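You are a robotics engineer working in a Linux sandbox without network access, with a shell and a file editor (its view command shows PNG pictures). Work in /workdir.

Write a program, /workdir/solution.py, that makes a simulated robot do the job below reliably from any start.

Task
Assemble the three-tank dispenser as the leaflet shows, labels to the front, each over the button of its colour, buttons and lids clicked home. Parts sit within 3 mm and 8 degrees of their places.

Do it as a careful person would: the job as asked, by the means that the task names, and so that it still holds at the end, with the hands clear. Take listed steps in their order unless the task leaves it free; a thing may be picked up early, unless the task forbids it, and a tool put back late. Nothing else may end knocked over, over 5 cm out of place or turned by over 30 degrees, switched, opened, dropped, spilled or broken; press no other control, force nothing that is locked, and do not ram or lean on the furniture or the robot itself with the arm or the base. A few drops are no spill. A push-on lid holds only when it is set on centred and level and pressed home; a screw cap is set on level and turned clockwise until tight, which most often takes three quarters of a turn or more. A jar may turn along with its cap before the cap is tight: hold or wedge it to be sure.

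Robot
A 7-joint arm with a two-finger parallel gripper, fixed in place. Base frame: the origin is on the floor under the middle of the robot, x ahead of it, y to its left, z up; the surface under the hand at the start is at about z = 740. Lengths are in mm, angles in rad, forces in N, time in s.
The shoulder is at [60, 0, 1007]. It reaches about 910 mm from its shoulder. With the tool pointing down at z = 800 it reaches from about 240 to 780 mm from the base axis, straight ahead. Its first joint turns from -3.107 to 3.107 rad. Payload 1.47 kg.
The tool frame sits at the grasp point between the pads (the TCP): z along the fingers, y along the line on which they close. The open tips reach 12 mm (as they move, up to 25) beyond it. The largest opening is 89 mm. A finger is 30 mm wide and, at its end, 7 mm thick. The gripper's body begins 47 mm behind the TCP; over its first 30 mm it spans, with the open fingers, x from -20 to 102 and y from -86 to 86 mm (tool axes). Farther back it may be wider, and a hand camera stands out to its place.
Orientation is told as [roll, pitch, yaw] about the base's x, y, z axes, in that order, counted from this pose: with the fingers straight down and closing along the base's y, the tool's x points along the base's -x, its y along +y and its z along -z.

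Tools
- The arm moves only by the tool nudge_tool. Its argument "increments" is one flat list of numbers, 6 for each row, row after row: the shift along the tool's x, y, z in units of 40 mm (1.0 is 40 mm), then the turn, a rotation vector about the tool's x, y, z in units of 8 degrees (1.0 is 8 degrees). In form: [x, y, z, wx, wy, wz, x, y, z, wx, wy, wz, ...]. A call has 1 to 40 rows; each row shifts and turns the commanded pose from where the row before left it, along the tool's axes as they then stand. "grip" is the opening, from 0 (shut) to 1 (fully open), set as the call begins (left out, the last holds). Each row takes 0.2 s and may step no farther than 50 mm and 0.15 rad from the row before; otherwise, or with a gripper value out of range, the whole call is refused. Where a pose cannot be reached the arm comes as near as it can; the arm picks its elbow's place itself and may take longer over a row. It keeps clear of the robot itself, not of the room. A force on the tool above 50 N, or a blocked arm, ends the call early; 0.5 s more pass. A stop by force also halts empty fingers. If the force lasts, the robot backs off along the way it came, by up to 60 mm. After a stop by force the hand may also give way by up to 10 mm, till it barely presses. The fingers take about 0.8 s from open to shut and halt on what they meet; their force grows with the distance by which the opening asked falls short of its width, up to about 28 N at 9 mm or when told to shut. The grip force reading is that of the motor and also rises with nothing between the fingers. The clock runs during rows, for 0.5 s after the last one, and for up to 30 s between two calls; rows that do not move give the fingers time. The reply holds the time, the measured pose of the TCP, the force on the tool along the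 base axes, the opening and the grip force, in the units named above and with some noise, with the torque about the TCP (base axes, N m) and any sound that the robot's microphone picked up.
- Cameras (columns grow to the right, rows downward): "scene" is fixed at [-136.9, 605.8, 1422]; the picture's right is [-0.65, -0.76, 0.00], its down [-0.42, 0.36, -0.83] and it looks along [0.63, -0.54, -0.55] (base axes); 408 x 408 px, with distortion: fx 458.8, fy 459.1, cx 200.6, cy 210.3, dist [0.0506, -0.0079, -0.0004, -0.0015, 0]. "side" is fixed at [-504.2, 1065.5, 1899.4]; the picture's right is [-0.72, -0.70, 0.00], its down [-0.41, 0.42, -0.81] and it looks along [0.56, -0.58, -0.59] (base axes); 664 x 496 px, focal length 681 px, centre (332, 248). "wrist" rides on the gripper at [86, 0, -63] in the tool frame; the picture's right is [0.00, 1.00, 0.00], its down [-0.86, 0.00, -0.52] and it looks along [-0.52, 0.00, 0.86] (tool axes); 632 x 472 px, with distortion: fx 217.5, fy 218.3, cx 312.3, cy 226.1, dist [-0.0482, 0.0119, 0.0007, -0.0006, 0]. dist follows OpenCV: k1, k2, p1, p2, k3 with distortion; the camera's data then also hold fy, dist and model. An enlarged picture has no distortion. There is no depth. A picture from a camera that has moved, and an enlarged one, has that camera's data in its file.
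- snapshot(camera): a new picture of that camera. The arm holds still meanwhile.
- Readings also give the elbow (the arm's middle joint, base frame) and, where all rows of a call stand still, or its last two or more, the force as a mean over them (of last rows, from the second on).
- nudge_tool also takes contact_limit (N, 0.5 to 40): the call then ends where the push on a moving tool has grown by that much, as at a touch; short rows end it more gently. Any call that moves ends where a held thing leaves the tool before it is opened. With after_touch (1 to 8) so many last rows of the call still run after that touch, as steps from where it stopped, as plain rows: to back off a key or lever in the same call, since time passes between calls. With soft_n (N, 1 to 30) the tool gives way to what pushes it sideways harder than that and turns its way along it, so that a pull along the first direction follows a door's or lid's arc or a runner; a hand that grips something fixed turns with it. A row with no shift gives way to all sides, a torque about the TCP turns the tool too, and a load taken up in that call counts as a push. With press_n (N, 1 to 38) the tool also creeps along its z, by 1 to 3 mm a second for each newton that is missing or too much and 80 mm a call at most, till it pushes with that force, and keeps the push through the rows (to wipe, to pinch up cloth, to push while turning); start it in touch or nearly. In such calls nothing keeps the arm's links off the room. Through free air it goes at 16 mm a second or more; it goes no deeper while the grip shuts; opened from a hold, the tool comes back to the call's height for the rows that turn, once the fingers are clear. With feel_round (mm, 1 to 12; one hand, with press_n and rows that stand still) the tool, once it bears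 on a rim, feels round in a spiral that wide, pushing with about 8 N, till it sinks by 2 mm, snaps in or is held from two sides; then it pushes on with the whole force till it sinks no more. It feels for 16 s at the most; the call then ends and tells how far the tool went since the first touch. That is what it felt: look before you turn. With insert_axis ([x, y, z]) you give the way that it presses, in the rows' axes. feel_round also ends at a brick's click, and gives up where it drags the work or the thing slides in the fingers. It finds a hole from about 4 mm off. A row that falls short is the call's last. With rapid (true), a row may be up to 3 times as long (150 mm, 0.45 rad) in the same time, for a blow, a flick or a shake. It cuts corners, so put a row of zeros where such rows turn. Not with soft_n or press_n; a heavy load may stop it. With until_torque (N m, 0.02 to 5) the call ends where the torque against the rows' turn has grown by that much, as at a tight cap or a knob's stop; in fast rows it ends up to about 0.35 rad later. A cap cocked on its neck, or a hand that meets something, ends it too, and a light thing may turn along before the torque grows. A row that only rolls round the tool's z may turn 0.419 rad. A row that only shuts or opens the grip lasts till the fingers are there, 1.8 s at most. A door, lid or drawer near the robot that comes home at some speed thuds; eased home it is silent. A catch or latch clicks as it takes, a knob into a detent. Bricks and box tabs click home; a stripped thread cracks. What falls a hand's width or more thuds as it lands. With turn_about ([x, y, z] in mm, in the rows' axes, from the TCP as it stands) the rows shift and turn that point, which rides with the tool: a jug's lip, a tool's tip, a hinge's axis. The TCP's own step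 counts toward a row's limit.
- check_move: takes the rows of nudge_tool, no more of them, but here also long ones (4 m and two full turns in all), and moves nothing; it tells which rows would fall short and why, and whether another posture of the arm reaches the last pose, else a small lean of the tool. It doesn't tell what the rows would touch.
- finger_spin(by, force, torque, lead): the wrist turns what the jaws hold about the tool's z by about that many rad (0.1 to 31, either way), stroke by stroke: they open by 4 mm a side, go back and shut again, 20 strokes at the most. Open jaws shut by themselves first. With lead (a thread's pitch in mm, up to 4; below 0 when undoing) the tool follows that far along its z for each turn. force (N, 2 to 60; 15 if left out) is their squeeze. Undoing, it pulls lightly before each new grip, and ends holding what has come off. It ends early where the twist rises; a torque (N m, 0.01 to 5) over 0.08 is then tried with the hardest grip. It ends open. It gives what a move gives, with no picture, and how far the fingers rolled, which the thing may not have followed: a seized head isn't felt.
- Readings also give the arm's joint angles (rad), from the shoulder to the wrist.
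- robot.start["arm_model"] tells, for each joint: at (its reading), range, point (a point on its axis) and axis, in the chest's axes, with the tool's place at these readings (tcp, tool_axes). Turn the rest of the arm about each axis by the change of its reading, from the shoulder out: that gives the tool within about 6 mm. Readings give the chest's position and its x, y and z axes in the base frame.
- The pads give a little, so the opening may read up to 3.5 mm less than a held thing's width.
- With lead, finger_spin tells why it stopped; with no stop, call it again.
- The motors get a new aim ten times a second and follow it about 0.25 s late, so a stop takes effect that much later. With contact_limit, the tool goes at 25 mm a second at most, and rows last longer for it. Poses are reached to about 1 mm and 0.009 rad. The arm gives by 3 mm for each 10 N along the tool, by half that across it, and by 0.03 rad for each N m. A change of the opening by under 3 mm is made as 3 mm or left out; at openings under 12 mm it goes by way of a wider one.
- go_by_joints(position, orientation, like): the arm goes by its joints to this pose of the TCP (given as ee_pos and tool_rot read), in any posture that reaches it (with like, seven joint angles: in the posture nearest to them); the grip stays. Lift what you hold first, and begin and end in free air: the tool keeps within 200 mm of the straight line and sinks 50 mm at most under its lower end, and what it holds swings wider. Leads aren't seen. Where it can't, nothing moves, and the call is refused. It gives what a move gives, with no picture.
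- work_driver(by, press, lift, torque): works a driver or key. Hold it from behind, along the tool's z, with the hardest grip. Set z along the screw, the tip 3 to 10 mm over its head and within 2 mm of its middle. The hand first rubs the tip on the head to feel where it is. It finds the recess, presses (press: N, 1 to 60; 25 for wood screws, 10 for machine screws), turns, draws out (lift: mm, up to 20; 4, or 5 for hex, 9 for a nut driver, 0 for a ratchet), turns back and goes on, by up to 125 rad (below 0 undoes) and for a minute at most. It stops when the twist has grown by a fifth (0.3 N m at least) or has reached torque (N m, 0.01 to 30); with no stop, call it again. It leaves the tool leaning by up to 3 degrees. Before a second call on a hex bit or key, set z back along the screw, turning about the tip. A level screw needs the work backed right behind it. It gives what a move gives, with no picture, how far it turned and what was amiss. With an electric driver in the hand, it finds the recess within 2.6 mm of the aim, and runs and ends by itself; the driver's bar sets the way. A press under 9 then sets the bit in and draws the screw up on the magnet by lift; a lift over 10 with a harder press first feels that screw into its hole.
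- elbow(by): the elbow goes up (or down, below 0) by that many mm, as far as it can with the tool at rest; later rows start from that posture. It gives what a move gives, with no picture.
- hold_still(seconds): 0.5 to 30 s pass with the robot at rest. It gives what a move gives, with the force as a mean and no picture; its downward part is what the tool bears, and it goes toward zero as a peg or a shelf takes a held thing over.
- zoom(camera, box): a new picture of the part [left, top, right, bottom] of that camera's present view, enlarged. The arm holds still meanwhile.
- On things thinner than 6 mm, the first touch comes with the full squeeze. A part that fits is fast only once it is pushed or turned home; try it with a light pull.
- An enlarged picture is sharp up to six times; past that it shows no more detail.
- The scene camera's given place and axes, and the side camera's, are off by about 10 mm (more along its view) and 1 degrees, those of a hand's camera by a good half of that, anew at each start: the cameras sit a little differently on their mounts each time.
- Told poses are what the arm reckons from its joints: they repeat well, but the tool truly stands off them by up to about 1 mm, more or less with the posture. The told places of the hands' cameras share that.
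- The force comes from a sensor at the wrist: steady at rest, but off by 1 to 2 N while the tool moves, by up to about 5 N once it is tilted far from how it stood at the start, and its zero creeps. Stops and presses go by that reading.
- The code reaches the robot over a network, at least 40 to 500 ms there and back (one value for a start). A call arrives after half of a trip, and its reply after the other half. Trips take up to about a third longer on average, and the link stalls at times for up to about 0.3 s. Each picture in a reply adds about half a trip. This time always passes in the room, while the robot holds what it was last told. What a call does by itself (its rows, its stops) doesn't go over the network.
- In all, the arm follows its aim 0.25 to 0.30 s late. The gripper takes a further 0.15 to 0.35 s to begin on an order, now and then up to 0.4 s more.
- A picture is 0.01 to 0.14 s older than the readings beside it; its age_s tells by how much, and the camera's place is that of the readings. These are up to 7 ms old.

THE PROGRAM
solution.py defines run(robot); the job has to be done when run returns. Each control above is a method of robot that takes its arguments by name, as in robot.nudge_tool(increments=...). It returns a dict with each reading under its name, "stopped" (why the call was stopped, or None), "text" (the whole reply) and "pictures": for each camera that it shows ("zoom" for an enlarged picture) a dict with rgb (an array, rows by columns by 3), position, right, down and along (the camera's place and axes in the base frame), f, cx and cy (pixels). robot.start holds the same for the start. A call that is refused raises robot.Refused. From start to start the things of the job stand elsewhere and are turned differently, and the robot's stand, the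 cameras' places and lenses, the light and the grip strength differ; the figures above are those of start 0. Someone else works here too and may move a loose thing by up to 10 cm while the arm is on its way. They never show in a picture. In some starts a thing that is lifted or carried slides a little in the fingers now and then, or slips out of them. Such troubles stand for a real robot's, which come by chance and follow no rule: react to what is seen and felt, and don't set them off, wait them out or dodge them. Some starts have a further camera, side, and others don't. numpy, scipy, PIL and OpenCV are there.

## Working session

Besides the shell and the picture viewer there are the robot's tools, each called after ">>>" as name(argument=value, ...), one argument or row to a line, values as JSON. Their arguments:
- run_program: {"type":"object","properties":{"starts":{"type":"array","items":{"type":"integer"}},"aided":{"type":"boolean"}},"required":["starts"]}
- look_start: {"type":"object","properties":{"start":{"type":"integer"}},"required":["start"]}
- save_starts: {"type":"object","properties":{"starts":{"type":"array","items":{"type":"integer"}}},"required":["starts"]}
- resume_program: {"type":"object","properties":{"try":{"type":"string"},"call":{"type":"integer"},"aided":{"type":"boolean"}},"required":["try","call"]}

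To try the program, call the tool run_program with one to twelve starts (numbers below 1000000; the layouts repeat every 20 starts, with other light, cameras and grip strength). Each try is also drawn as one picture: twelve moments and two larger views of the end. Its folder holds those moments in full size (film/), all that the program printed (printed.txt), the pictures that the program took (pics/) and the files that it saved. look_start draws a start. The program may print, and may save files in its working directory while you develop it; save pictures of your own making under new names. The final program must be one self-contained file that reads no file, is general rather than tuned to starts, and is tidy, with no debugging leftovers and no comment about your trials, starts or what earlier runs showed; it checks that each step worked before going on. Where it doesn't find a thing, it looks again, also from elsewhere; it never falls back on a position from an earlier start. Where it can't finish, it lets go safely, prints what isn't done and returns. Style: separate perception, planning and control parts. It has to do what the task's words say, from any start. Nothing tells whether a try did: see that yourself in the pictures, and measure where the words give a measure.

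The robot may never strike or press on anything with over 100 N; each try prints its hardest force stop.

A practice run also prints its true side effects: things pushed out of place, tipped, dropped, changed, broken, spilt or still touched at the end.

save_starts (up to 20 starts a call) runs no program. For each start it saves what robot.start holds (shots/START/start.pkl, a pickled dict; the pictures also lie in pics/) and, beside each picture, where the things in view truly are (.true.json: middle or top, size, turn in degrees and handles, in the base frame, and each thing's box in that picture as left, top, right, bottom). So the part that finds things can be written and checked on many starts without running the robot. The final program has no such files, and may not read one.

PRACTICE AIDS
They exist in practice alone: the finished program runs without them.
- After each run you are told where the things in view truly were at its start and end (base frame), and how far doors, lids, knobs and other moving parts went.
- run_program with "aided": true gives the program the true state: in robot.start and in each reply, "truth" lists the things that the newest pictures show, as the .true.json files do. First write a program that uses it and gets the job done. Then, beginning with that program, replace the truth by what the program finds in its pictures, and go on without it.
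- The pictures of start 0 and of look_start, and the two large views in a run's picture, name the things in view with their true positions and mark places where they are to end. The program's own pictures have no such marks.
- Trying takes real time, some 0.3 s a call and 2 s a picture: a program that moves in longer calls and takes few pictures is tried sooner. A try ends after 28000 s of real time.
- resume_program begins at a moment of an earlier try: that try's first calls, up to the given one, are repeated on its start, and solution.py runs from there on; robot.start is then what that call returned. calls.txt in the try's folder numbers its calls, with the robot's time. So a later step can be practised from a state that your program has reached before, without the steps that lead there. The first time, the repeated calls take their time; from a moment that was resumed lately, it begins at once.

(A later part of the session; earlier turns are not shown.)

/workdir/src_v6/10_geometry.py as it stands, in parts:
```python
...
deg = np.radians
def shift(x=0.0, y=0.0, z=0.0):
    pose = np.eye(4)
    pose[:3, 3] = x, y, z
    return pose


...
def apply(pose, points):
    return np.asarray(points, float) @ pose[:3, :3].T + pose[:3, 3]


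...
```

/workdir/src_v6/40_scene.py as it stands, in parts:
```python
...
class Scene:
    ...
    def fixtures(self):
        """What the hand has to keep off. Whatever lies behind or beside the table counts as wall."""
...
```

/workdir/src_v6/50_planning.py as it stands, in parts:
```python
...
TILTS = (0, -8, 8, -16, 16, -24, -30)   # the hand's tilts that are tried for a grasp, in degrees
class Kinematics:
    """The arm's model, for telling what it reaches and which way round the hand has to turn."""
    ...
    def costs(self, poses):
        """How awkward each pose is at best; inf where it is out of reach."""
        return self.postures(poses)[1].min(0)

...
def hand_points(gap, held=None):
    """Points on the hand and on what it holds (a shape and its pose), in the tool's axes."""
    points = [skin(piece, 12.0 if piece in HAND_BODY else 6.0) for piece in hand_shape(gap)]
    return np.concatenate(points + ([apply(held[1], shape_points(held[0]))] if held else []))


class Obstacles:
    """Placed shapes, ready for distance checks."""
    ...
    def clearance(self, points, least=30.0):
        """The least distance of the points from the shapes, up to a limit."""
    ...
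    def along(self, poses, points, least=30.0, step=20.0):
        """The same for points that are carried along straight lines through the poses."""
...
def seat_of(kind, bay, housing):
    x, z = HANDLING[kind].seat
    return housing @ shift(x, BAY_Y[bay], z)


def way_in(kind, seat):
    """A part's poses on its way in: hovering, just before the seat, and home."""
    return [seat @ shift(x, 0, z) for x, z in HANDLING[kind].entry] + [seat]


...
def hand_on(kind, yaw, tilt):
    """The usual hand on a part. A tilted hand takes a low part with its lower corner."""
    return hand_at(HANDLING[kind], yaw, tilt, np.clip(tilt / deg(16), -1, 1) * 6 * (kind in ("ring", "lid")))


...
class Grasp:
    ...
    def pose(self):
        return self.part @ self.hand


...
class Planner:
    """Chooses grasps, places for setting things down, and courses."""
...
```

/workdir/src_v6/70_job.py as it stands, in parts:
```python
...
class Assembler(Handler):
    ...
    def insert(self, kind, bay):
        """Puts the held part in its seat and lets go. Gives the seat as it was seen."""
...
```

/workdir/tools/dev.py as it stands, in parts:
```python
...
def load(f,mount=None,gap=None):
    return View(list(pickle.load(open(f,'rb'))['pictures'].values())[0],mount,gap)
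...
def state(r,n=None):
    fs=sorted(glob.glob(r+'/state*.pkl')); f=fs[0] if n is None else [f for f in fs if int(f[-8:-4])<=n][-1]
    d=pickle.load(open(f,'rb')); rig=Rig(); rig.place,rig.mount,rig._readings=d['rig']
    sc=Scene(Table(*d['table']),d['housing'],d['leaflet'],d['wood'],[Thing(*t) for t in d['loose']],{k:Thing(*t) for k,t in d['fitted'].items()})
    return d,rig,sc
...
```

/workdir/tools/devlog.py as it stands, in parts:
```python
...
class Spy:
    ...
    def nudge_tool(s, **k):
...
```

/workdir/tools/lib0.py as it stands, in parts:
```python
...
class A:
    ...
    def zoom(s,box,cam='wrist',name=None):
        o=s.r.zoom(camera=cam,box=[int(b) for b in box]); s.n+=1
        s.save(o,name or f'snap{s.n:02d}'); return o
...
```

```bash
cd /workdir; cat > tools/rings.py <<'E'
import re,sys,glob
for f in sorted(glob.glob('runs/0*/log.txt')):
    if int(f[5:8])<int(sys.argv[1]): continue
    L=open(f).read().split('\n'); step=None
    for i,l in enumerate(L):
        if l.startswith('====='): step=l[6:]
        if l.startswith('  felt') and step.startswith('ring'):
            out=[]
            z0=None
            for m in L[i-1:i+25]:
                g=re.search(r'-> \S+ \[(\S+), (\S+), (\S+)\] .* F \[(\S+), (\S+), (\S+)\] .* gap (\S+)',m)
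                if m.startswith('  felt'): s0=-float(m.strip()[6:-1].split()[2]); continue
                if g:
                    if z0 is None: z0=float(g[3]); s0=-float(l.strip()[6:-1].split()[2])
                    out.append('%.0f/%.0f/%.1f%s'%(s0+float(g[3])-z0,float(g[6]),float(g[7]),'!L' if 'left the' in m else '!F' if 'passed its' in m else '*' if 'heard' in m else ''))
                if m.startswith('  driven') or m.startswith('TROUBLE'): break
            g0=re.search(r'gap (\S+)',L[i-2]); 
            print(f[5:-8],step[5:],g0 and g0[1],' '.join(out))
E
python3 tools/rings.py 24 | cut -c1-230 | tail -75
```

```text
024_start14 0 28.9 15/-1/31.2 11/-1/32.0 9/-1/32.0 6/-0/32.0 3/-1/32.0 -0/-1/32.0 -1/2/32.0 -1/6/32.0 -1/7/32.0 -1/4/32.0 -1/3/32.0
024_start14 1 28.9 16/-0/31.2 15/5/32.0 15/8/32.0 6/0/32.0 4/1/32.0 1/0/32.0 -1/3/32.0 -1/6/32.0 -1/7/32.0 -1/5/32.0 -1/2/32.0
024_start14 2 28.9 15/-0/31.2 12/0/31.7 9/0/31.7 6/-0/31.7 3/-0/31.7 2/3/31.7 2/6/31.7 1/7/31.7 1/3/31.7
024_start15 0 28.5 14/0/31.4 11/1/31.8 8/0/31.8 6/0/31.8 2/0/31.8 -2/1/31.8 -2/3/31.8 -2/7/31.8 -2/8/31.8 -2/5/31.8 -2/4/31.8
024_start15 1 28.1 14/1/31.1 11/0/31.4 8/1/31.4 5/1/31.4 2/1/31.4 -1/1/31.4 -1/5/31.4 -1/6/31.4 -1/7/31.4 -1/9/31.4 -1/6/31.4 -1/4/31.4
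024_start15 2 27.8 14/0/30.3 11/1/30.7 8/1/30.7 6/1/30.7 2/1/30.7 -0/1/30.7 -1/4/30.7 -1/6/30.7 -1/7/30.7 -1/9/30.7 -1/5/30.7 -1/4/30.7 -1/3/30.7
024_start16 0 27.5 15/-0/30.3 11/-0/30.9 9/0/30.9 6/0/30.9 3/0/30.9 -0/-0/30.9 -1/5/30.9 -1/6/30.9 -1/9/30.9 -1/4/30.9 -1/2/30.9
024_start16 1 28.6 15/0/28.6 15/4/28.6 10/0/31.6 7/-0/32.0 4/0/32.0 1/-0/32.0 -2/2/32.0 -2/7/32.0 -2/2/32.0
024_start16 2 28.6 16/1/28.6 12/2/31.6 10/0/31.6 6/1/31.6 4/0/31.6 1/0/31.6 -0/4/31.6 -0/5/31.6 -0/7/31.6 -0/5/31.6 -0/2/31.6
024_start9 0 28.0 14/-1/31.2 12/-1/32.0 9/-0/32.0 6/-0/32.0 2/-0/32.0 -1/-0/32.0 -0/4/32.0 -0/5/32.0 -1/6/32.0 -1/6/32.0 -1/8/32.0 -1/6/32.0 -1/4/32.0
024_start9 1 28.0 15/-0/31.7 12/-0/32.0 9/-0/32.0 6/-0/32.0 3/-0/32.0 -0/-1/32.0 -1/3/32.0 -1/5/32.0 -1/7/32.0 -1/8/32.0 -1/5/32.0 -1/3/32.0
024_start9 2 28.0 15/-0/31.2 12/-0/32.0 9/-1/32.0 6/-1/32.0 3/-1/32.0 -0/-0/32.0 -1/3/32.0 -1/6/32.0 -1/7/32.0 -1/8/32.0 -1/5/32.0 -1/3/32.0
025_start15 0 28.5 15/1/31.4 12/1/31.8 9/1/31.8 6/1/31.8 3/1/31.8 -0/1/31.8 -1/4/31.8 -1/6/31.8 -1/7/31.8 -1/9/31.8 -1/6/31.8 -1/4/31.8 -1/4/31.8
025_start15 1 28.1 15/0/30.7 11/1/31.4 9/0/31.4 6/0/31.4 3/0/31.4 0/0/31.4 -1/3/31.4 -1/6/31.4 -1/7/31.4 -1/9/31.4 -1/5/31.4 -1/4/31.4
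025_start15 2 27.8 2/0/31.1 0/2/31.1 -1/4/31.1 -1/6/31.1 -1/7/31.1 -1/5/31.1 -1/3/31.1
025_start17 0 28.8 14/1/31.7 12/1/32.0 8/1/32.0 6/1/32.0 3/1/32.0 -0/1/32.0 -1/4/32.0 -1/7/32.0 -1/9/32.0 -1/5/32.0 -1/4/32.0
025_start17 1 28.4 15/1/30.4 12/1/31.1 9/1/31.1 7/1/31.1 3/1/31.1 0/1/31.1 -1/5/31.1 -1/6/31.1 -1/8/31.1 -1/6/31.1 -1/3/31.1
025_start17 2 28.8 15/1/31.1 13/1/31.7 10/1/31.7 7/1/31.7 4/1/31.7 1/1/31.7 -1/4/31.7 -1/6/31.7 -1/8/31.7 -1/9/31.7 -1/7/31.7 -1/4/31.7
025_start18 0 27.9 -1/1/31.3 -1/5/31.3 -1/7/31.3 -1/9/31.3 -1/5/31.3 -1/4/31.3
025_start18 1 28.6 15/0/31.3 12/0/31.6 9/0/31.6 6/0/31.6 3/0/31.6 -0/-0/31.6 -1/5/31.6 -1/5/31.6 -1/7/31.6 -1/5/31.6 -1/3/31.6
025_start18 2 28.6 -1/0/32.0 -1/5/32.0 -1/7/32.0 -1/8/32.0 -1/4/32.0 -1/3/32.0
025_start19 0 28.6 15/-0/30.9 12/-0/31.3 9/0/31.3 6/0/31.3 3/0/31.3 -0/-0/31.3 -1/4/31.3 -1/8/31.3 -1/4/31.3
025_start19 1 28.9 15/-0/31.3 12/1/31.6 9/0/31.6 6/0/31.6 3/0/31.6 0/0/31.6 -1/5/31.6 -1/7/31.6 -1/2/31.6
025_start19 2 29.2 15/0/31.6 12/0/32.0 9/-0/32.0 6/0/32.0 2/0/32.0 -1/-0/32.0 -1/3/32.0 -1/7/32.0 -1/5/32.0 -1/3/32.0
025_start2 0 28.0 15/-1/31.2 15/2/32.1 10/-1/32.1 7/-0/32.1 4/0/32.1 0/-0/32.1 -1/3/32.1 -1/5/32.1 -1/7/32.1 -1/3/32.1
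025_start2 1 28.4 15/-1/31.6 12/-1/32.1 9/-0/32.1 6/-1/32.1 3/-0/32.1 0/-0/32.1 -1/4/32.1 -1/5/32.1 -1/7/32.1 -1/3/32.1
025_start2 2 27.6 16/-1/27.6 15/3/27.6 10/1/30.8 7/-1/31.2 4/-0/31.2 1/-1/31.2 -1/1/31.2 -1/5/31.2 -1/7/31.2 -1/4/31.2 -1/2/31.2
025_start5 0 27.6 14/0/30.4 11/0/30.7 8/0/30.7 6/0/30.7 3/0/30.7 -0/0/30.7 -1/4/30.7 -1/7/30.7 -1/9/30.7 -1/5/30.7 -1/19/31.7!F
025_start5 0 28.3 14/-0/30.7 11/0/31.7 9/0/31.7 6/0/31.7 3/0/31.7 -0/0/31.7 -1/5/31.7 -1/6/31.7 -2/6/31.7 -2/8/31.7 -2/4/31.7 -2/3/31.7
025_start5 1 28.3 15/0/31.2 12/0/31.7 9/0/31.7 6/1/31.7 3/1/31.7 -0/0/31.7 -1/4/31.7 -1/5/31.7 -1/7/31.7 -1/8/31.7 -1/6/31.7 -1/3/31.7
025_start5 2 28.1 15/0/30.7 12/0/31.2 9/0/31.2 6/0/31.2 3/0/31.2 0/0/31.2 -1/4/31.2 -1/7/31.2 -1/7/31.2 -1/4/31.2 -1/3/31.2
026_start21 0 28.9 14/-0/31.1 11/-0/31.4 8/-0/31.4 5/-0/31.4 3/-0/31.4 -0/-0/31.4 -1/3/31.4 -1/6/31.4 -1/7/31.4 -1/4/31.4 -1/2/31.4
026_start21 1 28.9 14/0/31.1 11/0/31.4 8/0/31.4 5/0/31.4 2/0/31.4 -0/-0/31.4 -1/4/31.4 -1/7/31.4 -1/8/31.4 -1/4/31.4 -1/3/31.4
026_start21 2 28.1 -1/4/30.7 -1/9/30.7 -1/5/30.7 -1/4/30.7
026_start27 0 27.6 16/-0/27.6 15/2/27.6 10/1/30.8 8/0/30.8 4/-0/30.8 1/-0/30.8 -1/2/30.8 -1/6/30.8 -1/7/30.8 -1/4/30.8 -1/2/30.8
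026_start27 1 28.4 16/0/31.2 12/-0/31.6 9/-0/31.6 6/0/31.6 3/0/31.2 0/0/31.2 -0/4/31.2 -0/5/31.2 -0/6/31.2 -0/8/31.2 -0/5/31.2 -0/3/31.2
026_start27 2 28.0 15/0/30.4 12/2/30.8 9/0/30.8 7/0/30.8 3/-0/30.8 1/0/30.8 -0/3/30.8 -0/5/30.8 -0/7/30.8 -0/4/30.8 -0/3/30.8
026_start30 0 28.8 14/1/31.2 11/1/31.7 8/1/31.7 5/1/31.7 1/1/31.7 -1/1/31.7 -2/3/31.7 -2/7/31.7 -2/9/31.7 -2/5/31.7 -2/3/31.7
026_start30 1 28.8 -2/1/31.7 -1/6/31.7 -1/8/31.7 -1/4/31.7
026_start30 2 28.8 15/0/31.2 12/1/31.7 11/3/31.7 11/8/31.7 11/12/31.7 11/17/31.7 11/21/31.7 11/24/31.7 10/28/31.7 9/30/31.7 6/30/31.7 5/33/31.7 2/31/31.2 2/8/31.2 2/6/31.2 2/3/31.2
026_start33 0 28.3 -2/1/31.9 -2/4/31.9 -2/6/31.9 -2/8/31.9 -2/5/31.9 -2/3/31.9
026_start33 1 28.3 16/0/28.3 15/4/29.1 10/0/31.6 7/-0/31.6 4/-0/31.6 1/-0/31.6 -0/1/31.6 -0/7/31.6 -0/3/31.6
026_start33 2 28.0 15/-0/30.8 12/1/31.1 9/0/31.1 6/0/31.1 3/1/31.1 0/0/31.1 -1/3/31.1 -1/5/31.1 -1/6/31.1 -1/8/31.1 -1/4/31.1 -1/3/31.1
029_start20 0 29.3 15/-0/31.6 12/0/31.9 9/-0/31.9 6/0/32.5 4/0/32.5 1/0/32.5 -1/2/32.5 -1/5/32.5 -1/7/32.5 -1/6/32.5 -1/2/32.5
029_start20 1 29.3 15/0/31.3 13/0/31.9 9/0/31.9 6/0/31.9 3/0/31.9 -0/-0/31.9 -0/4/31.9 -1/5/31.9 -1/7/31.9 -1/5/31.9 -0/3/31.9
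029_start20 2 28.4 14/1/30.7 13/0/31.3 9/0/31.3 7/0/31.3 3/0/31.3 0/0/31.3 -1/4/31.3 -1/6/31.3 -1/8/31.3 -1/5/31.3 -0/2/31.3
029_start23 0 27.4 15/2/30.3 14/6/31.1 9/2/31.1 6/2/31.1 3/2/31.1 0/2/31.1 -1/4/31.1 -1/6/31.1 -1/8/31.1 -1/9/31.1 -1/6/31.1 -1/4/31.1
029_start23 1 27.4 15/1/30.7 12/2/31.1 8/2/31.1 6/2/31.1 3/1/31.1 -1/1/31.1 -1/7/31.1 -1/7/31.1 -1/9/31.1 -1/6/31.1
029_start23 2 27.4 14/2/30.3 11/2/31.1 8/1/31.1 5/1/31.1 2/2/31.1 -1/2/31.1 -1/5/31.1 -1/7/31.1 -1/8/31.1 -1/7/31.1 -1/4/31.1
029_start28 0 28.1 -2/1/31.2 -2/7/31.2 -2/3/31.2
029_start28 1 28.1 15/0/30.7 12/0/31.7 9/0/31.7 6/0/31.7 3/0/31.7 0/0/31.7 -1/3/31.7 -1/6/31.7 -1/7/31.7 -1/9/31.7 -1/5/31.7 -1/3/31.7
029_start28 2 27.6 13/0/30.7 11/0/31.2 8/-0/31.2 5/0/31.2 2/-0/31.2 -1/0/31.2 -2/4/31.2 -2/5/31.2 -2/7/31.2 -2/8/31.2 -2/5/31.2 -2/3/31.2
029_start31 0 28.1 14/1/31.3 11/0/31.5 9/1/31.5 6/1/31.5 2/1/31.5 -0/0/31.5 -2/4/31.5 -2/6/31.5 -2/8/31.5 -2/4/31.5
029_start31 1 27.6 15/1/30.8 11/1/31.3 9/0/31.3 6/1/31.3 3/0/31.3 -0/1/31.3 -1/4/31.3 -1/8/31.3 -1/4/31.3
029_start39 0 28.0 14/-0/30.8 12/-0/31.2 9/-0/31.2 6/-0/31.2 3/-0/31.2 -0/-0/31.2 -1/4/31.2 -1/5/31.2 -1/7/31.2 -1/9/31.2 -1/4/31.2 -1/3/31.2
029_start39 1 28.0 14/-0/31.2 12/-0/31.6 9/-0/31.6 5/-0/31.6 2/-0/31.6 -1/-0/31.6 -1/5/31.6 -1/7/31.6 -1/8/31.6 -1/4/31.6
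030_start20 0 28.1 -0/-0/30.7 -0/5/30.7 -0/7/30.7 -0/3/30.7 -0/2/30.7
030_start20 1 28.4 -0/-0/31.3 -0/4/31.3 -0/7/31.3 -0/3/31.3
030_start20 2 29.3 15/-1/31.3 13/-1/31.9 9/-1/31.9 6/-1/31.9 4/-1/31.9 0/-0/31.9 -1/3/31.9 -1/5/31.9 -1/6/31.9 -1/8/31.9 -1/4/31.9 -1/2/31.9
030_start21 0 28.9 -1/-0/31.4 -1/4/31.4 -1/5/31.4 -1/7/31.4 -1/3/31.4
030_start21 1 28.5 15/-0/31.1 12/-0/31.4 9/-0/31.4 6/-0/31.4 3/-0/31.4 -0/-0/31.4 -1/4/31.4 -1/6/31.4 -1/7/31.4 -1/4/31.4
030_start21 2 28.1 15/0/30.7 12/1/30.7 9/1/30.7 6/0/30.7 3/0/30.7 -0/1/30.7 -0/3/30.7 -1/6/30.7 -1/8/30.7 -1/5/30.7 -1/4/30.7
030_start26 0 28.1 15/-0/30.4 15/5/30.8 9/0/30.8 6/0/30.8 2/0/30.8 0/0/30.8 -1/4/30.8 -1/8/30.8 -1/4/30.8
030_start26 1 28.5 15/0/30.8 12/0/31.2 9/0/31.2 6/0/31.2 3/0/31.2 -0/0/31.2 -1/5/31.2 -1/7/31.2 -1/9/31.2 -1/4/31.2
030_start26 2 28.9 17/1/31.2 13/1/31.6 12/7/31.6 12/13/31.6 12/18/31.6 12/24/31.6 12/29/31.6 12/33/31.6 11/36/31.6 -7/29/30.4!F
030_start26 2 28.5 15/0/30.8 12/0/31.2 9/1/31.2 6/1/31.2 3/0/31.2 0/1/31.2 -1/4/31.2 -1/8/31.2 -1/9/31.2 -1/5/31.2 -1/4/31.2
031_start27 0 27.6 15/0/27.6 15/2/30.8 9/-1/30.8 7/0/30.8 4/-0/30.8 0/-0/30.8 -1/3/30.8 -1/5/30.8 -1/6/30.8 -1/8/30.8 -1/5/30.8 -1/3/30.8
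031_start27 1 28.8 16/1/28.4 12/1/31.6 10/0/31.6 7/0/31.6 4/0/31.6 1/0/31.6 -0/3/31.6 -1/5/31.6 -1/6/31.6 -1/8/31.6 -1/4/31.6 -1/3/31.6
033_start42 0 28.8 14/0/31.3 14/3/31.9 9/0/31.9 8/2/11.5!L
033_start42 0 31.5 1/1/31.5 1/7/31.5 1/8/31.5 1/4/31.5
033_start42 1 28.8 14/0/31.5 12/0/31.9 9/0/31.9 6/0/31.9 14/12/0.0!F
033_start42 1 27.9 14/-0/30.4 11/-0/31.3 8/-0/31.3 5/-0/31.3 2/0/31.3 -1/-0/31.3 -2/3/31.3 -1/7/31.3 -1/3/31.3
033_start43 0 28.5 15/-1/31.4 12/-0/31.7 9/-0/31.7 6/-0/31.7 3/-1/31.7 0/-0/31.7 -0/3/31.7 -0/6/31.7 -0/8/31.7 -0/4/31.7 -1/2/31.7
033_start43 1 27.5 15/-1/30.4 13/-1/30.7 9/-1/30.7 6/-1/30.7 3/-1/30.7 0/-0/30.7 -1/4/30.7 -1/6/30.7 -1/8/30.7 -1/3/30.7 -1/2/30.7
033_start43 2 28.2 15/-1/30.7 12/-1/31.4 9/-1/31.4 6/-1/31.4 3/-1/31.4 1/-1/31.4 -1/4/31.4 -1/6/31.4 -1/7/31.4 -1/4/31.4 -1/2/31.4
```

```bash
cd /workdir; sed -n 586,1000p runs/033_start42/log.txt | grep -v "^#.*nudge\|hole\|^  tank\|zoom" | cut -c1-330 | head -50; python3 - <<'E'
import pickle,glob
for f in sorted(glob.glob('/workdir/runs/033_start42/p0[5-8]*.pkl'))[::6]:
    t=pickle.load(open(f,'rb'))['truth'] or []
    print(f[-9:],[ (x['centre'],x['tilt']) for x in t if 'ring' in x['name']])
E
```

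```text
===== ring 1
#529 go_by posit=[510.22, 163.3, 1033.43] orien=[0.0, -0.0, -2.14] like=[0.35, 0.0, 0.0, 1.85, 0.0, 1.29, -0.65] -> 830.9 [510.7, 163.5, 1033.4] [0.1, 0.1, -123.1] F [-0.4, -0.1, 0.4] M [0.01, -0.05, 0.02] gap 10.1 0.0 J [0.4, -0.0, -0.05, 1.85, 0.0, 1.29, -0.65]  stops so far:1, the hardest at 98 N
  on ledges []
SURVEY [('tank', 0, 520.0, 337.0, 0.81), ('tank', 0, 501.0, 159.0, 0.78), ('tank', 0, 585.0, 242.0, 0.72), ('lid', 0, 431.0, -336.0, 0.85), ('lid', 0, 346.0, -246.0, 0.77), ('lid', 0, 337.0, -374.0, 0.76), ('ring', 0, 589.0, 91.0, 0.82)]
  on ledges []
SURVEY [('tank', 180, 585.0, 242.0, 0.79), ('tank', 0, 501.0, 160.0, 0.73), ('tank', 0, 520.0, 337.0, 0.73), ('lid', 0, 337.0, -373.0, 0.81), ('lid', 0, 431.0, -335.0, 0.75), ('lid', 0, 345.0, -244.0, 0.66), ('ring', 0, 589.0, 91.0, 0.81)]
#606 go_by posit=[510.25, 163.28, 1033.43] orien=[0.0, -0.0, -1.67] like=[0.35, 0.0, 0.0, 1.85, 0.0, 1.29, -1.13] -> 972.8 [510.9, 162.9, 1033.3] [0.0, -0.1, -95.4] F [0.2, 0.3, 0.2] M [-0.06, 0.05, 0.01] gap 10.1 0.2 J [0.71, 0.0, -0.36, 1.85, -0.0, 1.29, -1.13]  stops so far:1, the hardest at 98 N
  on ledges [('ring', 90, [439.0, 43.0, 760.0], 0.63)]
SURVEY [('tank', 0, 501.0, 160.0, 0.81), ('tank', 0, 520.0, 337.0, 0.8), ('tank', 180, 585.0, 242.0, 0.81), ('lid', 0, 432.0, -335.0, 0.86), ('lid', 0, 337.0, -374.0, 0.78), ('lid', 0, 346.0, -246.0, 0.76), ('ring', 0, 589.0, 91.0, 0.85), ('ring', 90, 439.0, 43.0, 0.63)]
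PICK ring 0 [588.65  91.03 740.  ] cost 1.77 gap 46 [588.65  91.03 765.55  -0.    -0.    44.9 ]
#662 snapshot   
  seen (0.96, 1.0, -0.7, 0.02) [-0.31  0.6   0.   -0.   -0.    0.  ]
  seen (0.93, 1.0, -1.24, 0.01) [ 0.03 -0.   -0.   -0.   -0.    0.  ]
  gripped 0.82 207 [ 1.11 -0.12 -0.14  0.11 -0.29 -0.13]
  hold 0.82 153 [ 0.19  0.06 -1.2  -0.03 -0.43  0.  ] | slid 0.8 153 [ 2.55  0.11 -3.44 -0.02 -2.47  0.01] 
  seat 0.7 231 [ 0.13 -0.39 -0.19  0.   -0.   -0.09]
  felt [ -0.59  -0.25 -14.27]
  driven: short -1.4 force 7.1 clicks 0 side [-1.69 -0.35  1.43]
  seat 0.72 302 [-0.35  0.11 -0.22 -0.    0.    0.01]
  placed ring (0.74, 1.0, -0.47, 0.02) 232 [ 0.34 -0.24  1.37  0.11  0.07  0.1 ] True
===== ring 2
PICK tray 0 [430.45 -55.66 745.  ] cost 1.69 gap 28 [365.45 -55.69 772.96  -0.    -0.     0.03]
#696 snapshot   
  seen (0.8, 1.0, 0.39, 0.01) [ 0.02  0.63 -0.    0.   -0.    0.05]
  seen (0.82, 1.0, 0.4, 0.01) [ 0.07  0.01  0.    0.   -0.    0.2 ]
  gripped 0.59 202 [ 0.78 -0.03  0.06 -0.4   0.    0.08]
ASIDE tray 0 [346.53 199.79 740.  ] [280.75 199.84 767.9    0.4   -0.    -0.19]
  hold 0.75 211 [-1.09 -0.05 -0.03  0.21 -0.03 -0.1 ] | slid 0.75 211 [-1.1  -0.07 -0.03  0.22 -0.03 -0.09] 
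TROUBLE ring 2 the tray has to go back in first 
===== tray 1
#737 elbow by=-30 -> 1186.2 [509.1, 165.0, 1033.7] [0.2, 0.0, -102.0] F [-0.2, 0.1, -0.4] M [-0.01, -0.01, 0.0] gap 23.1 0.1 J [2.05, -0.45, -1.44, 1.83, -0.46, 1.39, -0.66]  stops so far:1, the hardest at 98 N
#738 go_by posit=[510.24, 163.29, 1033.43] orien=[0.0, -0.0, -1.78] like=[0.35, 0.0, 0.0, 1.85, 0.0, 1.29, -1.01] -> 1188.9 [510.5, 163.5, 1033.4] [0.1, 0.0, -102.1] F [-0.7, 0.0, -0.2] M [0.0, -0.09, 0.01] gap 23.1 0.0 J [0.45, 0.0, -0.1, 1.85, -0.0, 1.29, -1.01]  stops so far:1, the hardest at 98 N
  on ledges []
SURVEY [('tray', 0, 349.0, 199.0, 0.64), ('tank', 0, 520.0, 337.0, 0.83), ('tank', 0, 501.0, 160.0, 0.82), ('tank', 0, 585.0, 242.0, 0.74), ('lid', 0, 431.0, -335.0, 0.83), ('lid', 0, 337.0, -374.0, 0.76), ('lid', 0, 346.0, -246.0, 0.66)]
  on ledges []
SURVEY [('tray', 0, 349.0, 200.0, 0.62), ('tank', 180, 585.0, 242.0, 0.8), ('tank', 0, 520.0, 337.0, 0.71), ('tank', 0, 501.0, 160.0, 0.64), ('lid', 0, 337.0, -373.0, 0.82), ('lid', 0, 432.0, -335.0, 0.76), ('lid', 0, 345.0, -245.0, 0.67)]
#815 go_by posit=[510.25, 163.28, 1033.43] orien=[0.0, -0.0, -1.67] like=[0.35, 0.0, 0.0, 1.85, 0.0, 1.29, -1.13] -> 1360.8 [510.1, 163.4, 1033.6] [-0.2, 0.1, -95.6] F [-0.1, 0.1, 0.0] M [-0.02, 0.0, 0.01] gap 23.1 0.1 J [0.72, 0.0, -0.37, 1.85, 0.0, 1.3, -1.13]  stops so far:1, the hardest at 98 N
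SURVEY [('tray', 0, 348.0, 199.0, 0.67), ('tank', 0, 520.0, 337.0, 0.8), ('tank', 0, 501.0, 160.0, 0.77), ('tank', 180, 586.0, 242.0, 0.81), ('lid', 0, 431.0, -336.0, 0.86), ('lid', 0, 346.0, -247.0, 0.72), ('lid', 0, 337.0, -375.0, 0.7), ('ring', 90, 619.0, -632.0, 0.62)]
PICK tray 0 [348.29 198.74 741.67] cost 0.22 gap 28 [283.67 199.09 770.49   0.52   0.75  -0.54]
#857 snapshot   
  seen (0.71, 1.0, 0.56, 0.01) [-1.75  1.81 -0.   -0.   -0.    0.22]
  seen (0.71, 1.0, 0.41, 0.01) [-0.71  0.22 -0.   -0.   -0.    0.38]
  gripped 0.58 214 [-1.61 -1.12  0.45 -0.05  0.06  0.64]
ASIDE tray 0 [346.53 199.79 740.  ] [283.12 201.71 767.44   0.05  -0.06  -0.74]
  hold 0.7 207 [ 0.64 -0.75 -0.62 -0.27 -0.51 -0.26] | slid 0.75 204 [ 2.25  0.28 -1.66 -0.03 -0.77  0.03] 
PICK tray 0 [346.53 199.79 740.  ] cost 1.28 gap 28 [281.53 199.9  767.96   0.     0.   179.91]
#876 snapshot   
  seen (0.63, 1.0, 0.37, 0.01) [ 4.05  1.24  0.    0.    0.   -1.86]
  seen (0.65, 1.0, 0.25, 0.01) [-1.55 -0.01  0.    0.    0.    0.22]
  gripped 0.71 355 [-0.56  0.27  0.21  0.   -0.4  -0.01]
p0500.pkl [([450.0, -56.0, 854.0], 0), ([588.0, 92.0, 744.0], 0), ([451.0, 24.0, 854.0], 0)]
p0517.pkl []
p0532.pkl []
p0544.pkl []
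p0561.pkl []
p0573.pkl []
p0585.pkl []
p0602.pkl []
p0617.pkl []
p0629.pkl []
p0643.pkl []
p0664.pkl []
p0698.pkl []
p0721.pkl []
p0733.pkl []
p0749.pkl []
p0766.pkl []
p0778.pkl []
p0790.pkl []
p0804.pkl []
p0822.pkl []
p0834.pkl []
p0846.pkl []
p0864.pkl []
p0886.pkl []
```

```bash
cd /workdir; cat tools/dev.py | head -60; cat tools/resume.py; ls runs/033_start42/state* | head -30 | tr '\n' ' '; python3 - <<'E'
import re,glob,numpy as np
rows=[]
for f in sorted(glob.glob('/workdir/runs/0[23]*/log.txt')):
    L=open(f).read().split('\n'); n=0
    for i,l in enumerate(L):
        if l.startswith('PICK'): kind=l.split()[1:3]; n=0
        if l.startswith('  seen') or l.startswith('  hidden'):
            n+=1
            if n==2 and 'seen' in l:
                v=np.array(l[l.index('[')+1:-1].split(),float); rows.append((np.hypot(*v[:2]),f[14:-8],kind,l[7:40],v[:2],L[i-1][-70:]))
rows.sort(key=lambda r:-r[0]); print(len(rows))
for r in rows[:14]: print(r)
E
```

```text
import glob,pickle,sys,os
_src=''.join(open(f).read() for f in sorted(glob.glob('/workdir/src/[0-9]*.py')))
exec(compile(_src,'/tmp/_all.py','exec')); open('/tmp/_all.py','w').write(_src)
from PIL import Image
def LOG(*a): pass
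def SHOW(p): return untwist(p) * [1, 1, 1, 57.3, 57.3, 57.3]
np.set_printoptions(precision=2,suppress=True,linewidth=160)
def load(f,mount=None,gap=None):
    return View(list(pickle.load(open(f,'rb'))['pictures'].values())[0],mount,gap)
def bright(rgb):
    m=rgb.astype(float); return (255*(m/np.percentile(m,99.5)).clip(0,1)**0.8).astype('uint8')
def draw(view,items,blockers=(),im=None,col=(255,0,0)):
    im=bright(view.rgb) if im is None else im
    for shape,pose in items:
        p,n,o=outline(view,shape,pose,blockers,spacing=5)
        for u in view.pixels(p): cv2.circle(im,(int(round(u[0]*8)),int(round(u[1]*8))),7,col,-1,shift=3)
    return im
def montage(ims,out,cols,scale=1):
    ims=[cv2.resize(m,None,fx=scale,fy=scale,interpolation=cv2.INTER_AREA) if scale!=1 else m for m in ims]
    h=max(m.shape[0] for m in ims);w=max(m.shape[1] for m in ims)
    W=np.zeros((h*((len(ims)+cols-1)//cols),w*cols,3),'uint8')
    for i,m in enumerate(ims): W[h*(i//cols):h*(i//cols)+m.shape[0],w*(i%cols):w*(i%cols)+m.shape[1]]=m if m.ndim==3 else m[...,None]
    Image.fromarray(W).save(out)
def fit_geometry(groups,par,free,widths,calibrate=False,dof=(5,5,1e-3,1e-5,1e-5,0.2)):
    """groups: list of [views,pose,blockers]; fits shape parameters, poses and (maybe) mount, with per-view slack."""
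    par=dict(par); nv=sum(len(g[0]) for g in groups); nf=len(free); ng=len(groups)
    for width in widths:
        N=nf+6*ng+6+6*nv; H=np.zeros((N,N)); b=np.zeros(N); iv=0; tot=cnt=0
        for gi,g in enumerate(groups):
            build=g[2]; shape=build(par); ds={}
            for ki,k in enumerate(free):
                if k.split('_')[0]!=build.__name__: continue
                s2=build({**par,k:par[k]+0.01}); ds[ki]=[((b.points-a.points)/0.01,(b.radius-a.radius)/0.01) for a,b in zip(shape,s2)]
            for v in g[0]:
                P,n,o=outline(v,shape,g[1],[(h[2](par),h[1]) for h in groups if h is not g and h[2].__name__=='H' and g[2].__name__!='H'],spacing=4)
                if len(P)<8: iv+=1; continue
                wp=max(width*v.f/np.median(P[:,2]),0.8); off,st=match_edges(v,P,n,wp)
                w=st*(1-(off/(2.5*wp+.5))**2).clip(0)**2; tot+=w.sum(); cnt+=len(w)
                S=pixel_slopes(v,P,n); J=np.zeros((len(P),N)); tc=inverse(v.camera)@g[1]; Po=apply(inverse(tc),P); So=S[:,:3]@tc[:3,:3]
                for pi,piece in enumerate(shape):
                    m=o==pi
                    if not m.any(): continue
                    q=Po[m]-piece.radius*So[m]/np.linalg.norm(So[m],axis=1)[:,None]
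                    sup=So[m]@piece.points.T/np.linalg.norm(So[m],axis=1)[:,None]; idx=np.argsort(-sup,1)[:,:2]
                    A,B=piece.points[idx[:,0]],piece.points[idx[:,1]]; t=(((q-A)*(B-A)).sum(1)/(((B-A)**2).sum(1)+1e-9)).clip(0,1)[:,None]
                    for k in ds:
                        dV,dr=ds[k][pi]; J[m,k]=(So[m]*((1-t)*dV[idx[:,0]]+t*dV[idx[:,1]])).sum(1)+dr*np.linalg.norm(So[m],axis=1)
                J[:,nf+6*gi:][:,:6]=S@adjoint(tc); J[:,nf+6*ng:][:,:6]=-S; J[:,nf+6*ng+6+6*iv:][:,:6]=-S; iv+=1
                w=w/(1+wp)**2; H+=J.T*w@J; b+=J.T*w@off
        pr=1/np.r_[np.full(nf,2.),np.tile(dof,ng),MOUNT_FREEDOM if calibrate else np.full(6,1e-7),np.tile(POSE_NOISE,nv)]**2
        C=np.linalg.inv(H+np.diag(pr)); x=C@b
        for k,name in enumerate(free): par[name]+=x[k]
        for gi,g in enumerate(groups): g[1]=g[1]@twist(x[nf+6*gi:][:6])
        if calibrate: m=groups[0][0][0].mount; m[:]=m@twist(x[nf+6*ng:][:6])
    print('match',round(tot/cnt,2),' '.join(f'{k}={par[k]:.2f}({np.sqrt(C[i,i]):.2f})' for i,k in enumerate(free)))
    print(' view slack rms',x[nf+6*ng+6:].reshape(-1,6).std(0)*[1,1,1,1e3,1e3,1e3])
    for g in groups: print(' pose',g[2].__name__,g[1][:3,3],np.degrees(untwist(g[1])[3:]))
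    return par
def loadp(run,n,mount=None):
    d=pickle.load(open(f'{run}/p{n:04d}.pkl','rb')); p=dict(d['pictures']['p']); p['rgb']=cv2.imdecode(p['rgb'],1)
"""resume.py RUN STATE_N [stop after n more steps]: writes /tmp/res.py, an extra that takes the job up from a saved state"""
import sys,pickle,glob
r,n=sys.argv[1],int(sys.argv[2]); more=int(sys.argv[3]) if len(sys.argv)>3 else 99
f=[f for f in sorted(glob.glob(r+'/state*.pkl')) if int(f[-8:-4])<=n][-1]
open('/tmp/res.py','w').write(f'''
_STATE = _pickle.loads({open(f,'rb').read()!r})
def run(robot):
    import traceback
    d = _STATE; spy = Spy(robot); shot = robot.snapshot(camera="wrist")
    spy.start = {{**d["start"], **robot.start, "pictures": shot["pictures"]}}
    for k in ("arm_model", "chest position", "chest axes"): spy.start[k] = d["start"][k]
    job = Assembler.__new__(Assembler)
    global find_table
    ft = find_table; find_table = lambda *a: Table(*d["table"])
    job.__init__(spy); find_table = ft
    rig, s = job.camera.rig, job.scene
    rig.place, rig.mount, rig._readings = d["rig"]
    s.housing, s.leaflet, s.wood = d["housing"], d["leaflet"], d["wood"]
    s.loose, s.fitted = [Thing(*t) for t in d["loose"]], {{k: Thing(*t) for k, t in d["fitted"].items()}}
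    job.bay_hues, job.done, job.stale = d["hues"], d["done"], True
    LOG_CAL(job)
    for step in [x for x in STEPS if x not in job.done][{more}:]: job.failures[step] = 99
    try: job.work()
    except Exception: LOG("CRASH", traceback.format_exc())
    print(len(job.done), "done"); LOG("END")
''')
runs/033_start42/state0055.pkl runs/033_start42/state0107.pkl runs/033_start42/state0147.pkl runs/033_start42/state0177.pkl runs/033_start42/state0207.pkl runs/033_start42/state0235.pkl runs/033_start42/state0262.pkl runs/033_start42/state0288.pkl runs/033_start42/state0314.pkl runs/033_start42/state0316.pkl runs/033_start42/state0402.pkl runs/033_start42/state0430.pkl runs/033_start42/state0432.pkl runs/033_start42/state0504.pkl runs/033_start42/state0506.pkl runs/033_start42/state0691.pkl runs/033_start42/state0712.pkl runs/033_start42/state0714.pkl runs/033_start42/state1044.pkl runs/033_start42/state1046.pkl runs/033_start42/state1236.pkl runs/033_start42/state1238.pkl runs/033_start42/state1432.pkl runs/033_start42/state1434.pkl runs/033_start42/state1624.pkl runs/033_start42/state1626.pkl runs/033_start42/state1816.pkl runs/033_start42/state1818.pkl runs/033_start42/state2007.pkl runs/033_start42/state2009.pkl 863
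(np.float64(8.730595626874493), '024_start16', ['lid', '0'], '(0.12, 0.0, 0.21, 0.01) [ 8.72  0', array([8.72, 0.43]), 'utton [387.0, -263.0, 753.0] rel [80.4, -4.6, 24.2] yaw -80.0 tilt 90 ')
(np.float64(5.7525124945540105), '030_start21', ['tray', '0'], '(0.57, 0.81, 0.11, 0.01) [ 0.17  ', array([0.17, 5.75]), 'ip tray [423.0, 144.0, 752.0] rel [-80.5, 7.3, 16.3] yaw 130.0 tilt 0 ')
(np.float64(4.92708838970847), '033_start42', ['ring', '0'], '(0.89, 1.0, -0.9, 0.02) [ 4.69  1', array([4.69, 1.51]), ' seal ring [450.0, -56.0, 854.0] rel [-4.7, 1.5, 22.8] yaw 1.0 tilt 0 ')
(np.float64(4.89368981444472), '029_start20', ['ring', '0'], '(0.39, 1.0, -0.58, 0.01) [ 4.89  ', array([4.89, 0.19]), 'seal ring [439.0, 104.0, 744.0] rel [5.1, 0.5, 25.6] yaw 161.0 tilt 0 ')
(np.float64(4.429740398714127), '021_start7', ['ring', '0'], '(0.03, 0.1, -0.67, 0.03) [-3.01  ', array([-3.01,  3.25]), 'al ring [538.0, 430.0, 744.0] rel [52.0, -37.2, 21.7] yaw 29.0 tilt 0 ')
(np.float64(3.5223003846917997), '025_start17', ['ring', '0'], '(0.09, 0.0, -0.17, 0.03) [-2.79  ', array([-2.79,  2.15]), 'ing [359.0, -186.0, 744.0] rel [-42.6, -72.0, 22.2] yaw -139.0 tilt 0 ')
(np.float64(3.417864830563081), '024_start12', ['valve', '0'], '(0.79, 1.0, 0.25, 0.01) [ 3.37 -0', array([ 3.37, -0.57]), ' valve [432.0, -625.0, 770.0] rel [2.4, -1.2, 39.0] yaw -116.0 tilt 1 ')
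(np.float64(3.2827122932112096), '029_start20', ['tray', '0'], '(0.57, 1.0, 0.49, 0.01) [3.01 1.3', array([3.01, 1.31]), 'ip tray [411.0, -21.0, 759.0] rel [-47.9, -1.4, 9.4] yaw -97.0 tilt 5 ')
(np.float64(2.8940110573389317), '033_start42', ['tray', '0'], '(0.7, 1.0, 0.32, 0.01) [ 1.97 -2.', array([ 1.97, -2.12]), '#2346 zoom [0, 0, 632, 472]  ')
(np.float64(2.780017985553331), '033_start42', ['tray', '0'], '(0.67, 1.0, 0.38, 0.01) [ 1.91 -2', array([ 1.91, -2.02]), '#1655 zoom [0, 0, 632, 472]  ')
(np.float64(2.0723416706711273), '030_start20', ['tray', '0'], '(0.6, 1.0, 0.46, 0.01) [-1.89  0.', array([-1.89,  0.85]), 'ip tray [389.0, 252.0, 752.0] rel [-55.9, 1.3, 20.5] yaw -90.0 tilt 0 ')
(np.float64(2.0319448811422025), '029_start20', ['tray', '0'], '(0.62, 1.0, 0.61, 0.01) [ 1.78  0', array([1.78, 0.98]), 'p tray [386.0, 160.0, 756.0] rel [-48.9, -0.1, 12.0] yaw -91.0 tilt 4 ')
(np.float64(2.006315030098713), '033_start42', ['tray', '0'], '(0.76, 1.0, 0.29, 0.01) [ 0.38 -1', array([ 0.38, -1.97]), '#1366 zoom [0, 0, 632, 472]  ')
(np.float64(1.8845158529447292), '033_start42', ['tray', '0'], '(0.75, 1.0, 0.32, 0.01) [ 0.45 -1', array([ 0.45, -1.83]), '#958 zoom [0, 0, 632, 472]  ')
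```

```bash
cd /workdir; sed -n 60,110p tools/dev.py | cut -c1-220; cat tools/sub.py
```

```text
    d=pickle.load(open(f'{run}/p{n:04d}.pkl','rb')); p=dict(d['pictures']['p']); p['rgb']=cv2.imdecode(p['rgb'],1)
    rig=mount or Rig(); place=rig.place
    v=View(p,rig); v.gap=d['gap']; v.valid&=1-v.silhouette(hand_shape(d['gap']),v.tool,grow=3.0); v.truth=d['truth']; return v
import re
def zooms(run,a=0,b=10**9):
    z=[int(re.match(r'#(\d+)',l).group(1)) for l in open(run+'/log.txt') if re.match(r'#\d+ (zoom|snapshot)',l)]
    return [n for n in z if a<=n<=b]
def true_things(views):
    T={}
    for v in views:
        for t in v.truth or []: T[(t['name'],tuple(t['centre']))]=t
    out=[]
    for t in T.values():
        k=t['name'].split()[-1]
        if k not in SHAPES or (k=='tray' and 'drip' not in t['name']): continue
        P=shift(*t['centre'][:2],t['foot_top_z'][0])@turn(z=deg(t['yaw']+90))
        if k=='tray': P=P@shift(15)
        if k=='button': P=P@shift(-6)
        th=Thing(k,P); th.name=t['name']; out.append(th)
    return out
def survey_run(r,n=16):
    m,H,L=cal(r)[:3]; V=[loadp(r,k,m) for k in zooms(r)[:n]]
    t=find_table([V],H[2,3]); S=Survey(V,t); return V,S,H
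def cal(r):
    c=list(pickle.load(open(r+'/cal.pkl','rb'))); rig=Rig()
    if isinstance(c[0],tuple): rig.place,rig.mount=c[0]
    else: rig.mount=c[0]
    return [rig]+c[1:]
def state(r,n=None):
    fs=sorted(glob.glob(r+'/state*.pkl')); f=fs[0] if n is None else [f for f in fs if int(f[-8:-4])<=n][-1]
    d=pickle.load(open(f,'rb')); rig=Rig(); rig.place,rig.mount,rig._readings=d['rig']
    sc=Scene(Table(*d['table']),d['housing'],d['leaflet'],d['wood'],[Thing(*t) for t in d['loose']],{k:Thing(*t) for k,t in d['fitted'].items()})
    return d,rig,sc
def surveys(r):
    """picture numbers of each survey"""
    out=[];cur=[]
    for l in open(r+'/log.txt'):
        m=re.match(r'#(\d+) zoom (\[[^\]]*\])',l)
        if m and m.group(2) in ('[6, 57, 322, 293]','[310, 57, 626, 293]'): cur.append(int(m.group(1)))
        if l.startswith('SURVEY'): out.append(cur); cur=[]
    return out
def sub(p,*pairs):
    p='/workdir/src/'+p; s=open(p).read()
    for a,b in pairs:
        assert s.count(a)==1,(p,a,s.count(a))
        s=s.replace(a,b)
    open(p,'w').write(s)
```

```bash
cd /workdir; cat > /tmp/t.py <<'E'
exec(open('/workdir/tools/dev.py').read())
d,rig,sc=state('runs/033_start42',1046)
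K=Kinematics(d['start']); P=Planner(K,sc)
seat=seat_of('tray',1,sc.housing); print(seat[:3,3],[ (t.kind,t.pose[:3,3].round()) for t in sc.loose])
for yaw in (0,180):
  for tilt in TILTS:
    hand=hand_on('tray',deg(yaw),deg(tilt))
    poses=[p@hand for p in way_in('tray',seat)]; poses.insert(0,shift(z=50)@poses[0])
    pts=hand_points(23)
    print(yaw,tilt,K.costs(poses),[round(Obstacles(sc.fixtures()).clearance(apply(p,pts),15.),1) for p in poses],Obstacles(sc.fixtures()).along(poses,pts,5.0))
E
python3 /tmp/t.py; sed -n 46,109p runs/033_start42/log.txt | grep "PICK\|ASIDE"
```

```text
[430.45 -55.66 745.  ] [('tank', array([520., 337., 740.])), ('tank', array([501., 160., 740.])), ('tank', array([586., 242., 740.])), ('lid', array([ 431., -336.,  740.])), ('lid', array([ 346., -247.,  740.])), ('lid', array([ 337., -375.,  740.])), ('ring', array([ 619., -632.,  756.])), ('tray', array([347., 200., 740.]))]
0 0 [1.55  inf 0.76 0.73] [15.0, 15.0, np.float64(10.7), np.float64(3.0)] 3.0204718950553797
0 -8 [ inf  inf 1.04 1.01] [15.0, 15.0, 15.0, np.float64(4.4)] 4.412003673580557
0 8 [0.99 1.2  0.41 0.39] [15.0, 15.0, np.float64(2.4), np.float64(-3.9)] -3.870591023743941
0 -16 [ inf  inf 1.61 1.54] [15.0, 15.0, 15.0, np.float64(5.8)] 5.0
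0 16 [0.65 0.85 0.34 0.32] [15.0, 15.0, np.float64(-5.0), np.float64(-9.4)] -9.405311300685753
0 -24 [inf inf inf inf] [15.0, 15.0, 15.0, np.float64(5.9)] 5.0
0 -30 [inf inf inf inf] [15.0, 15.0, 15.0, np.float64(6.4)] 5.0
180 0 [ inf  inf 0.37 0.33] [15.0, 15.0, np.float64(-1.0), np.float64(-0.9)] -0.9000000000014552
180 -8 [0.76  inf 0.02 0.02] [15.0, np.float64(12.0), np.float64(-4.6), np.float64(-5.0)] -5.00948724303305
180 8 [ inf  inf 0.75 0.72] [15.0, 15.0, np.float64(0.6), np.float64(-0.6)] -0.6066282843249269
180 -16 [0.4  0.56 0.03 0.03] [15.0, np.float64(-1.4), np.float64(-3.1), np.float64(-2.3)] -2.346957737147136
180 16 [inf inf inf inf] [15.0, 15.0, 15.0, np.float64(5.7)] 5.0
180 -24 [0.05 0.19 0.03 0.03] [15.0, np.float64(-7.3), np.float64(-3.2), np.float64(-0.5)] -0.4852313147506493
180 -30 [0.04 0.05 0.03 0.03] [np.float64(12.0), np.float64(-4.9), np.float64(-4.6), np.float64(-7.6)] -7.629923766156367
PICK valve 0 [314.8  -26.88 740.  ] cost 0.41 gap 26 [ 314.8   -26.88  807.92   -0.     -0.   -165.12]
ASIDE valve 0 [406.83 364.68 740.  ] [406.07 364.55 807.6    0.     0.23  -0.4 ]
PICK tray 0 [320.13 258.85 740.  ] cost 1.43 gap 28 [266.39 226.67 769.81  -2.16   7.81  30.87]
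```

```bash
cd /workdir; cat > /tmp/t.py <<'E'
exec(open('/workdir/tools/dev.py').read())
d,rig,sc=state('runs/033_start42',1046)
K=Kinematics(d['start']); P=Planner(K,sc)
seat=seat_of('tray',1,sc.housing)
for x in (-100,-96,-92,-90,-88):
  for tilt in (0,4):
    hand=hand_on('tray',0,deg(tilt))
    poses=[seat@shift(x,0,13)@hand]; poses.insert(0,shift(z=50)@poses[0]); poses.append(seat@hand)
    print(x,tilt,K.costs(poses),Obstacles(sc.fixtures()).clearance(apply(poses[-1],hand_points(23)),15.))
E
python3 /tmp/t.py; grep -h "^CAL" runs/02[1-9]*/log.txt runs/03*/log.txt | awk '{print}' | sed 's/.*\] \[\([^]]*\)\] \([-0-9.e]*\) \[.*/\1 \2/' | awk '{printf "%.0f,%.0f(%.0f) ", $1,$2,$4}'
```

```text
-100 0 [1.55  inf 0.73] 3.0204718950553797
-100 4 [1.35 1.65 0.52] 0.31894119926965914
-96 0 [1.52  inf 0.73] 3.0204718950553797
-96 4 [1.13 1.61 0.52] 0.31894119926965914
-92 0 [1.49  inf 0.73] 3.0204718950553797
-92 4 [1.1  1.57 0.52] 0.31894119926965914
-90 0 [1.48  inf 0.73] 3.0204718950553797
-90 4 [1.09 1.56 0.52] 0.31894119926965914
-88 0 [1.47  inf 0.73] 3.0204718950553797
-88 4 [1.07 1.54 0.52] 0.31894119926965914
463,315(45) 551,-56(-0) 600,-55(0) 550,-4(0) 600,-6(-0) 500,-5(0) 500,-55(0) 552,-104(0) 450,-5(-0) 600,-5(0) 551,-4(0) 600,-6(-0) 602,-155(0) 599,-105(-0) 600,-5(0) 650,-106(-0) 500,-106(-0) 651,-5(0) 650,-106(-0) 385,-393(-45) 550,-105(0) 385,-322(-45) 450,-56(-0) 550,-55(-0) 602,-54(0) 462,315(45) 550,-106(-0) 600,-105(0) 550,-55(0) 550,-5(-0) 500,-5(0) 500,-56(-0) 451,-6(-0) 386,-323(-45) 550,-56(-0) 550,-5(0) 500,-5(0) 500,-56(-0) 451,-6(-0) 386,-323(-45) 550,-55(-0) 602,-54(0) 500,-5(0) 462,315(45) 462,315(45) 450,-56(0) 550,-5(-0) 
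```

```bash
cd /workdir; cat > solution.py <<'E'
import numpy as np
from scipy.spatial.transform import Rotation
def run(robot):
    def show(o, tag):
        z = robot.zoom(camera="wrist", box=[232, 188, 399, 313])
        print(tag, o["ee_pos"], np.degrees(o["tool_rot"]).round(1), o.get("mean force", o["force"]), o["finger_gap"], (o["stopped"] or "")[:40],
              [(t["name"][:5], t["centre"], t["tilt"]) for t in z["truth"] if t["name"] in ("seal ring", "valve")])
    o = robot.start; show(o, "start")
    R = Rotation.from_euler("xyz", o["tool_rot"]).as_matrix() @ np.diag([-1, 1, -1])
    down = R.T @ [0, 0, -1]
    row = lambda mm: list(down * mm / 40) + [0, 0, 0]
    show(robot.nudge_tool(increments=row(2.45) * 11, contact_limit=5), "feel")
    for k in range(5):
        show(robot.nudge_tool(increments=row(3) + [0] * 12), "push")
E
sed -n 398,404p runs/032_start42/calls.txt
```

```text
398 647.6 s nudge_tool
399 647.7 s zoom
400 648.9 s nudge_tool
401 649.9 s nudge_tool
402 651.2 s nudge_tool
403 653.1 s nudge_tool
404 654.4 s nudge_tool
```

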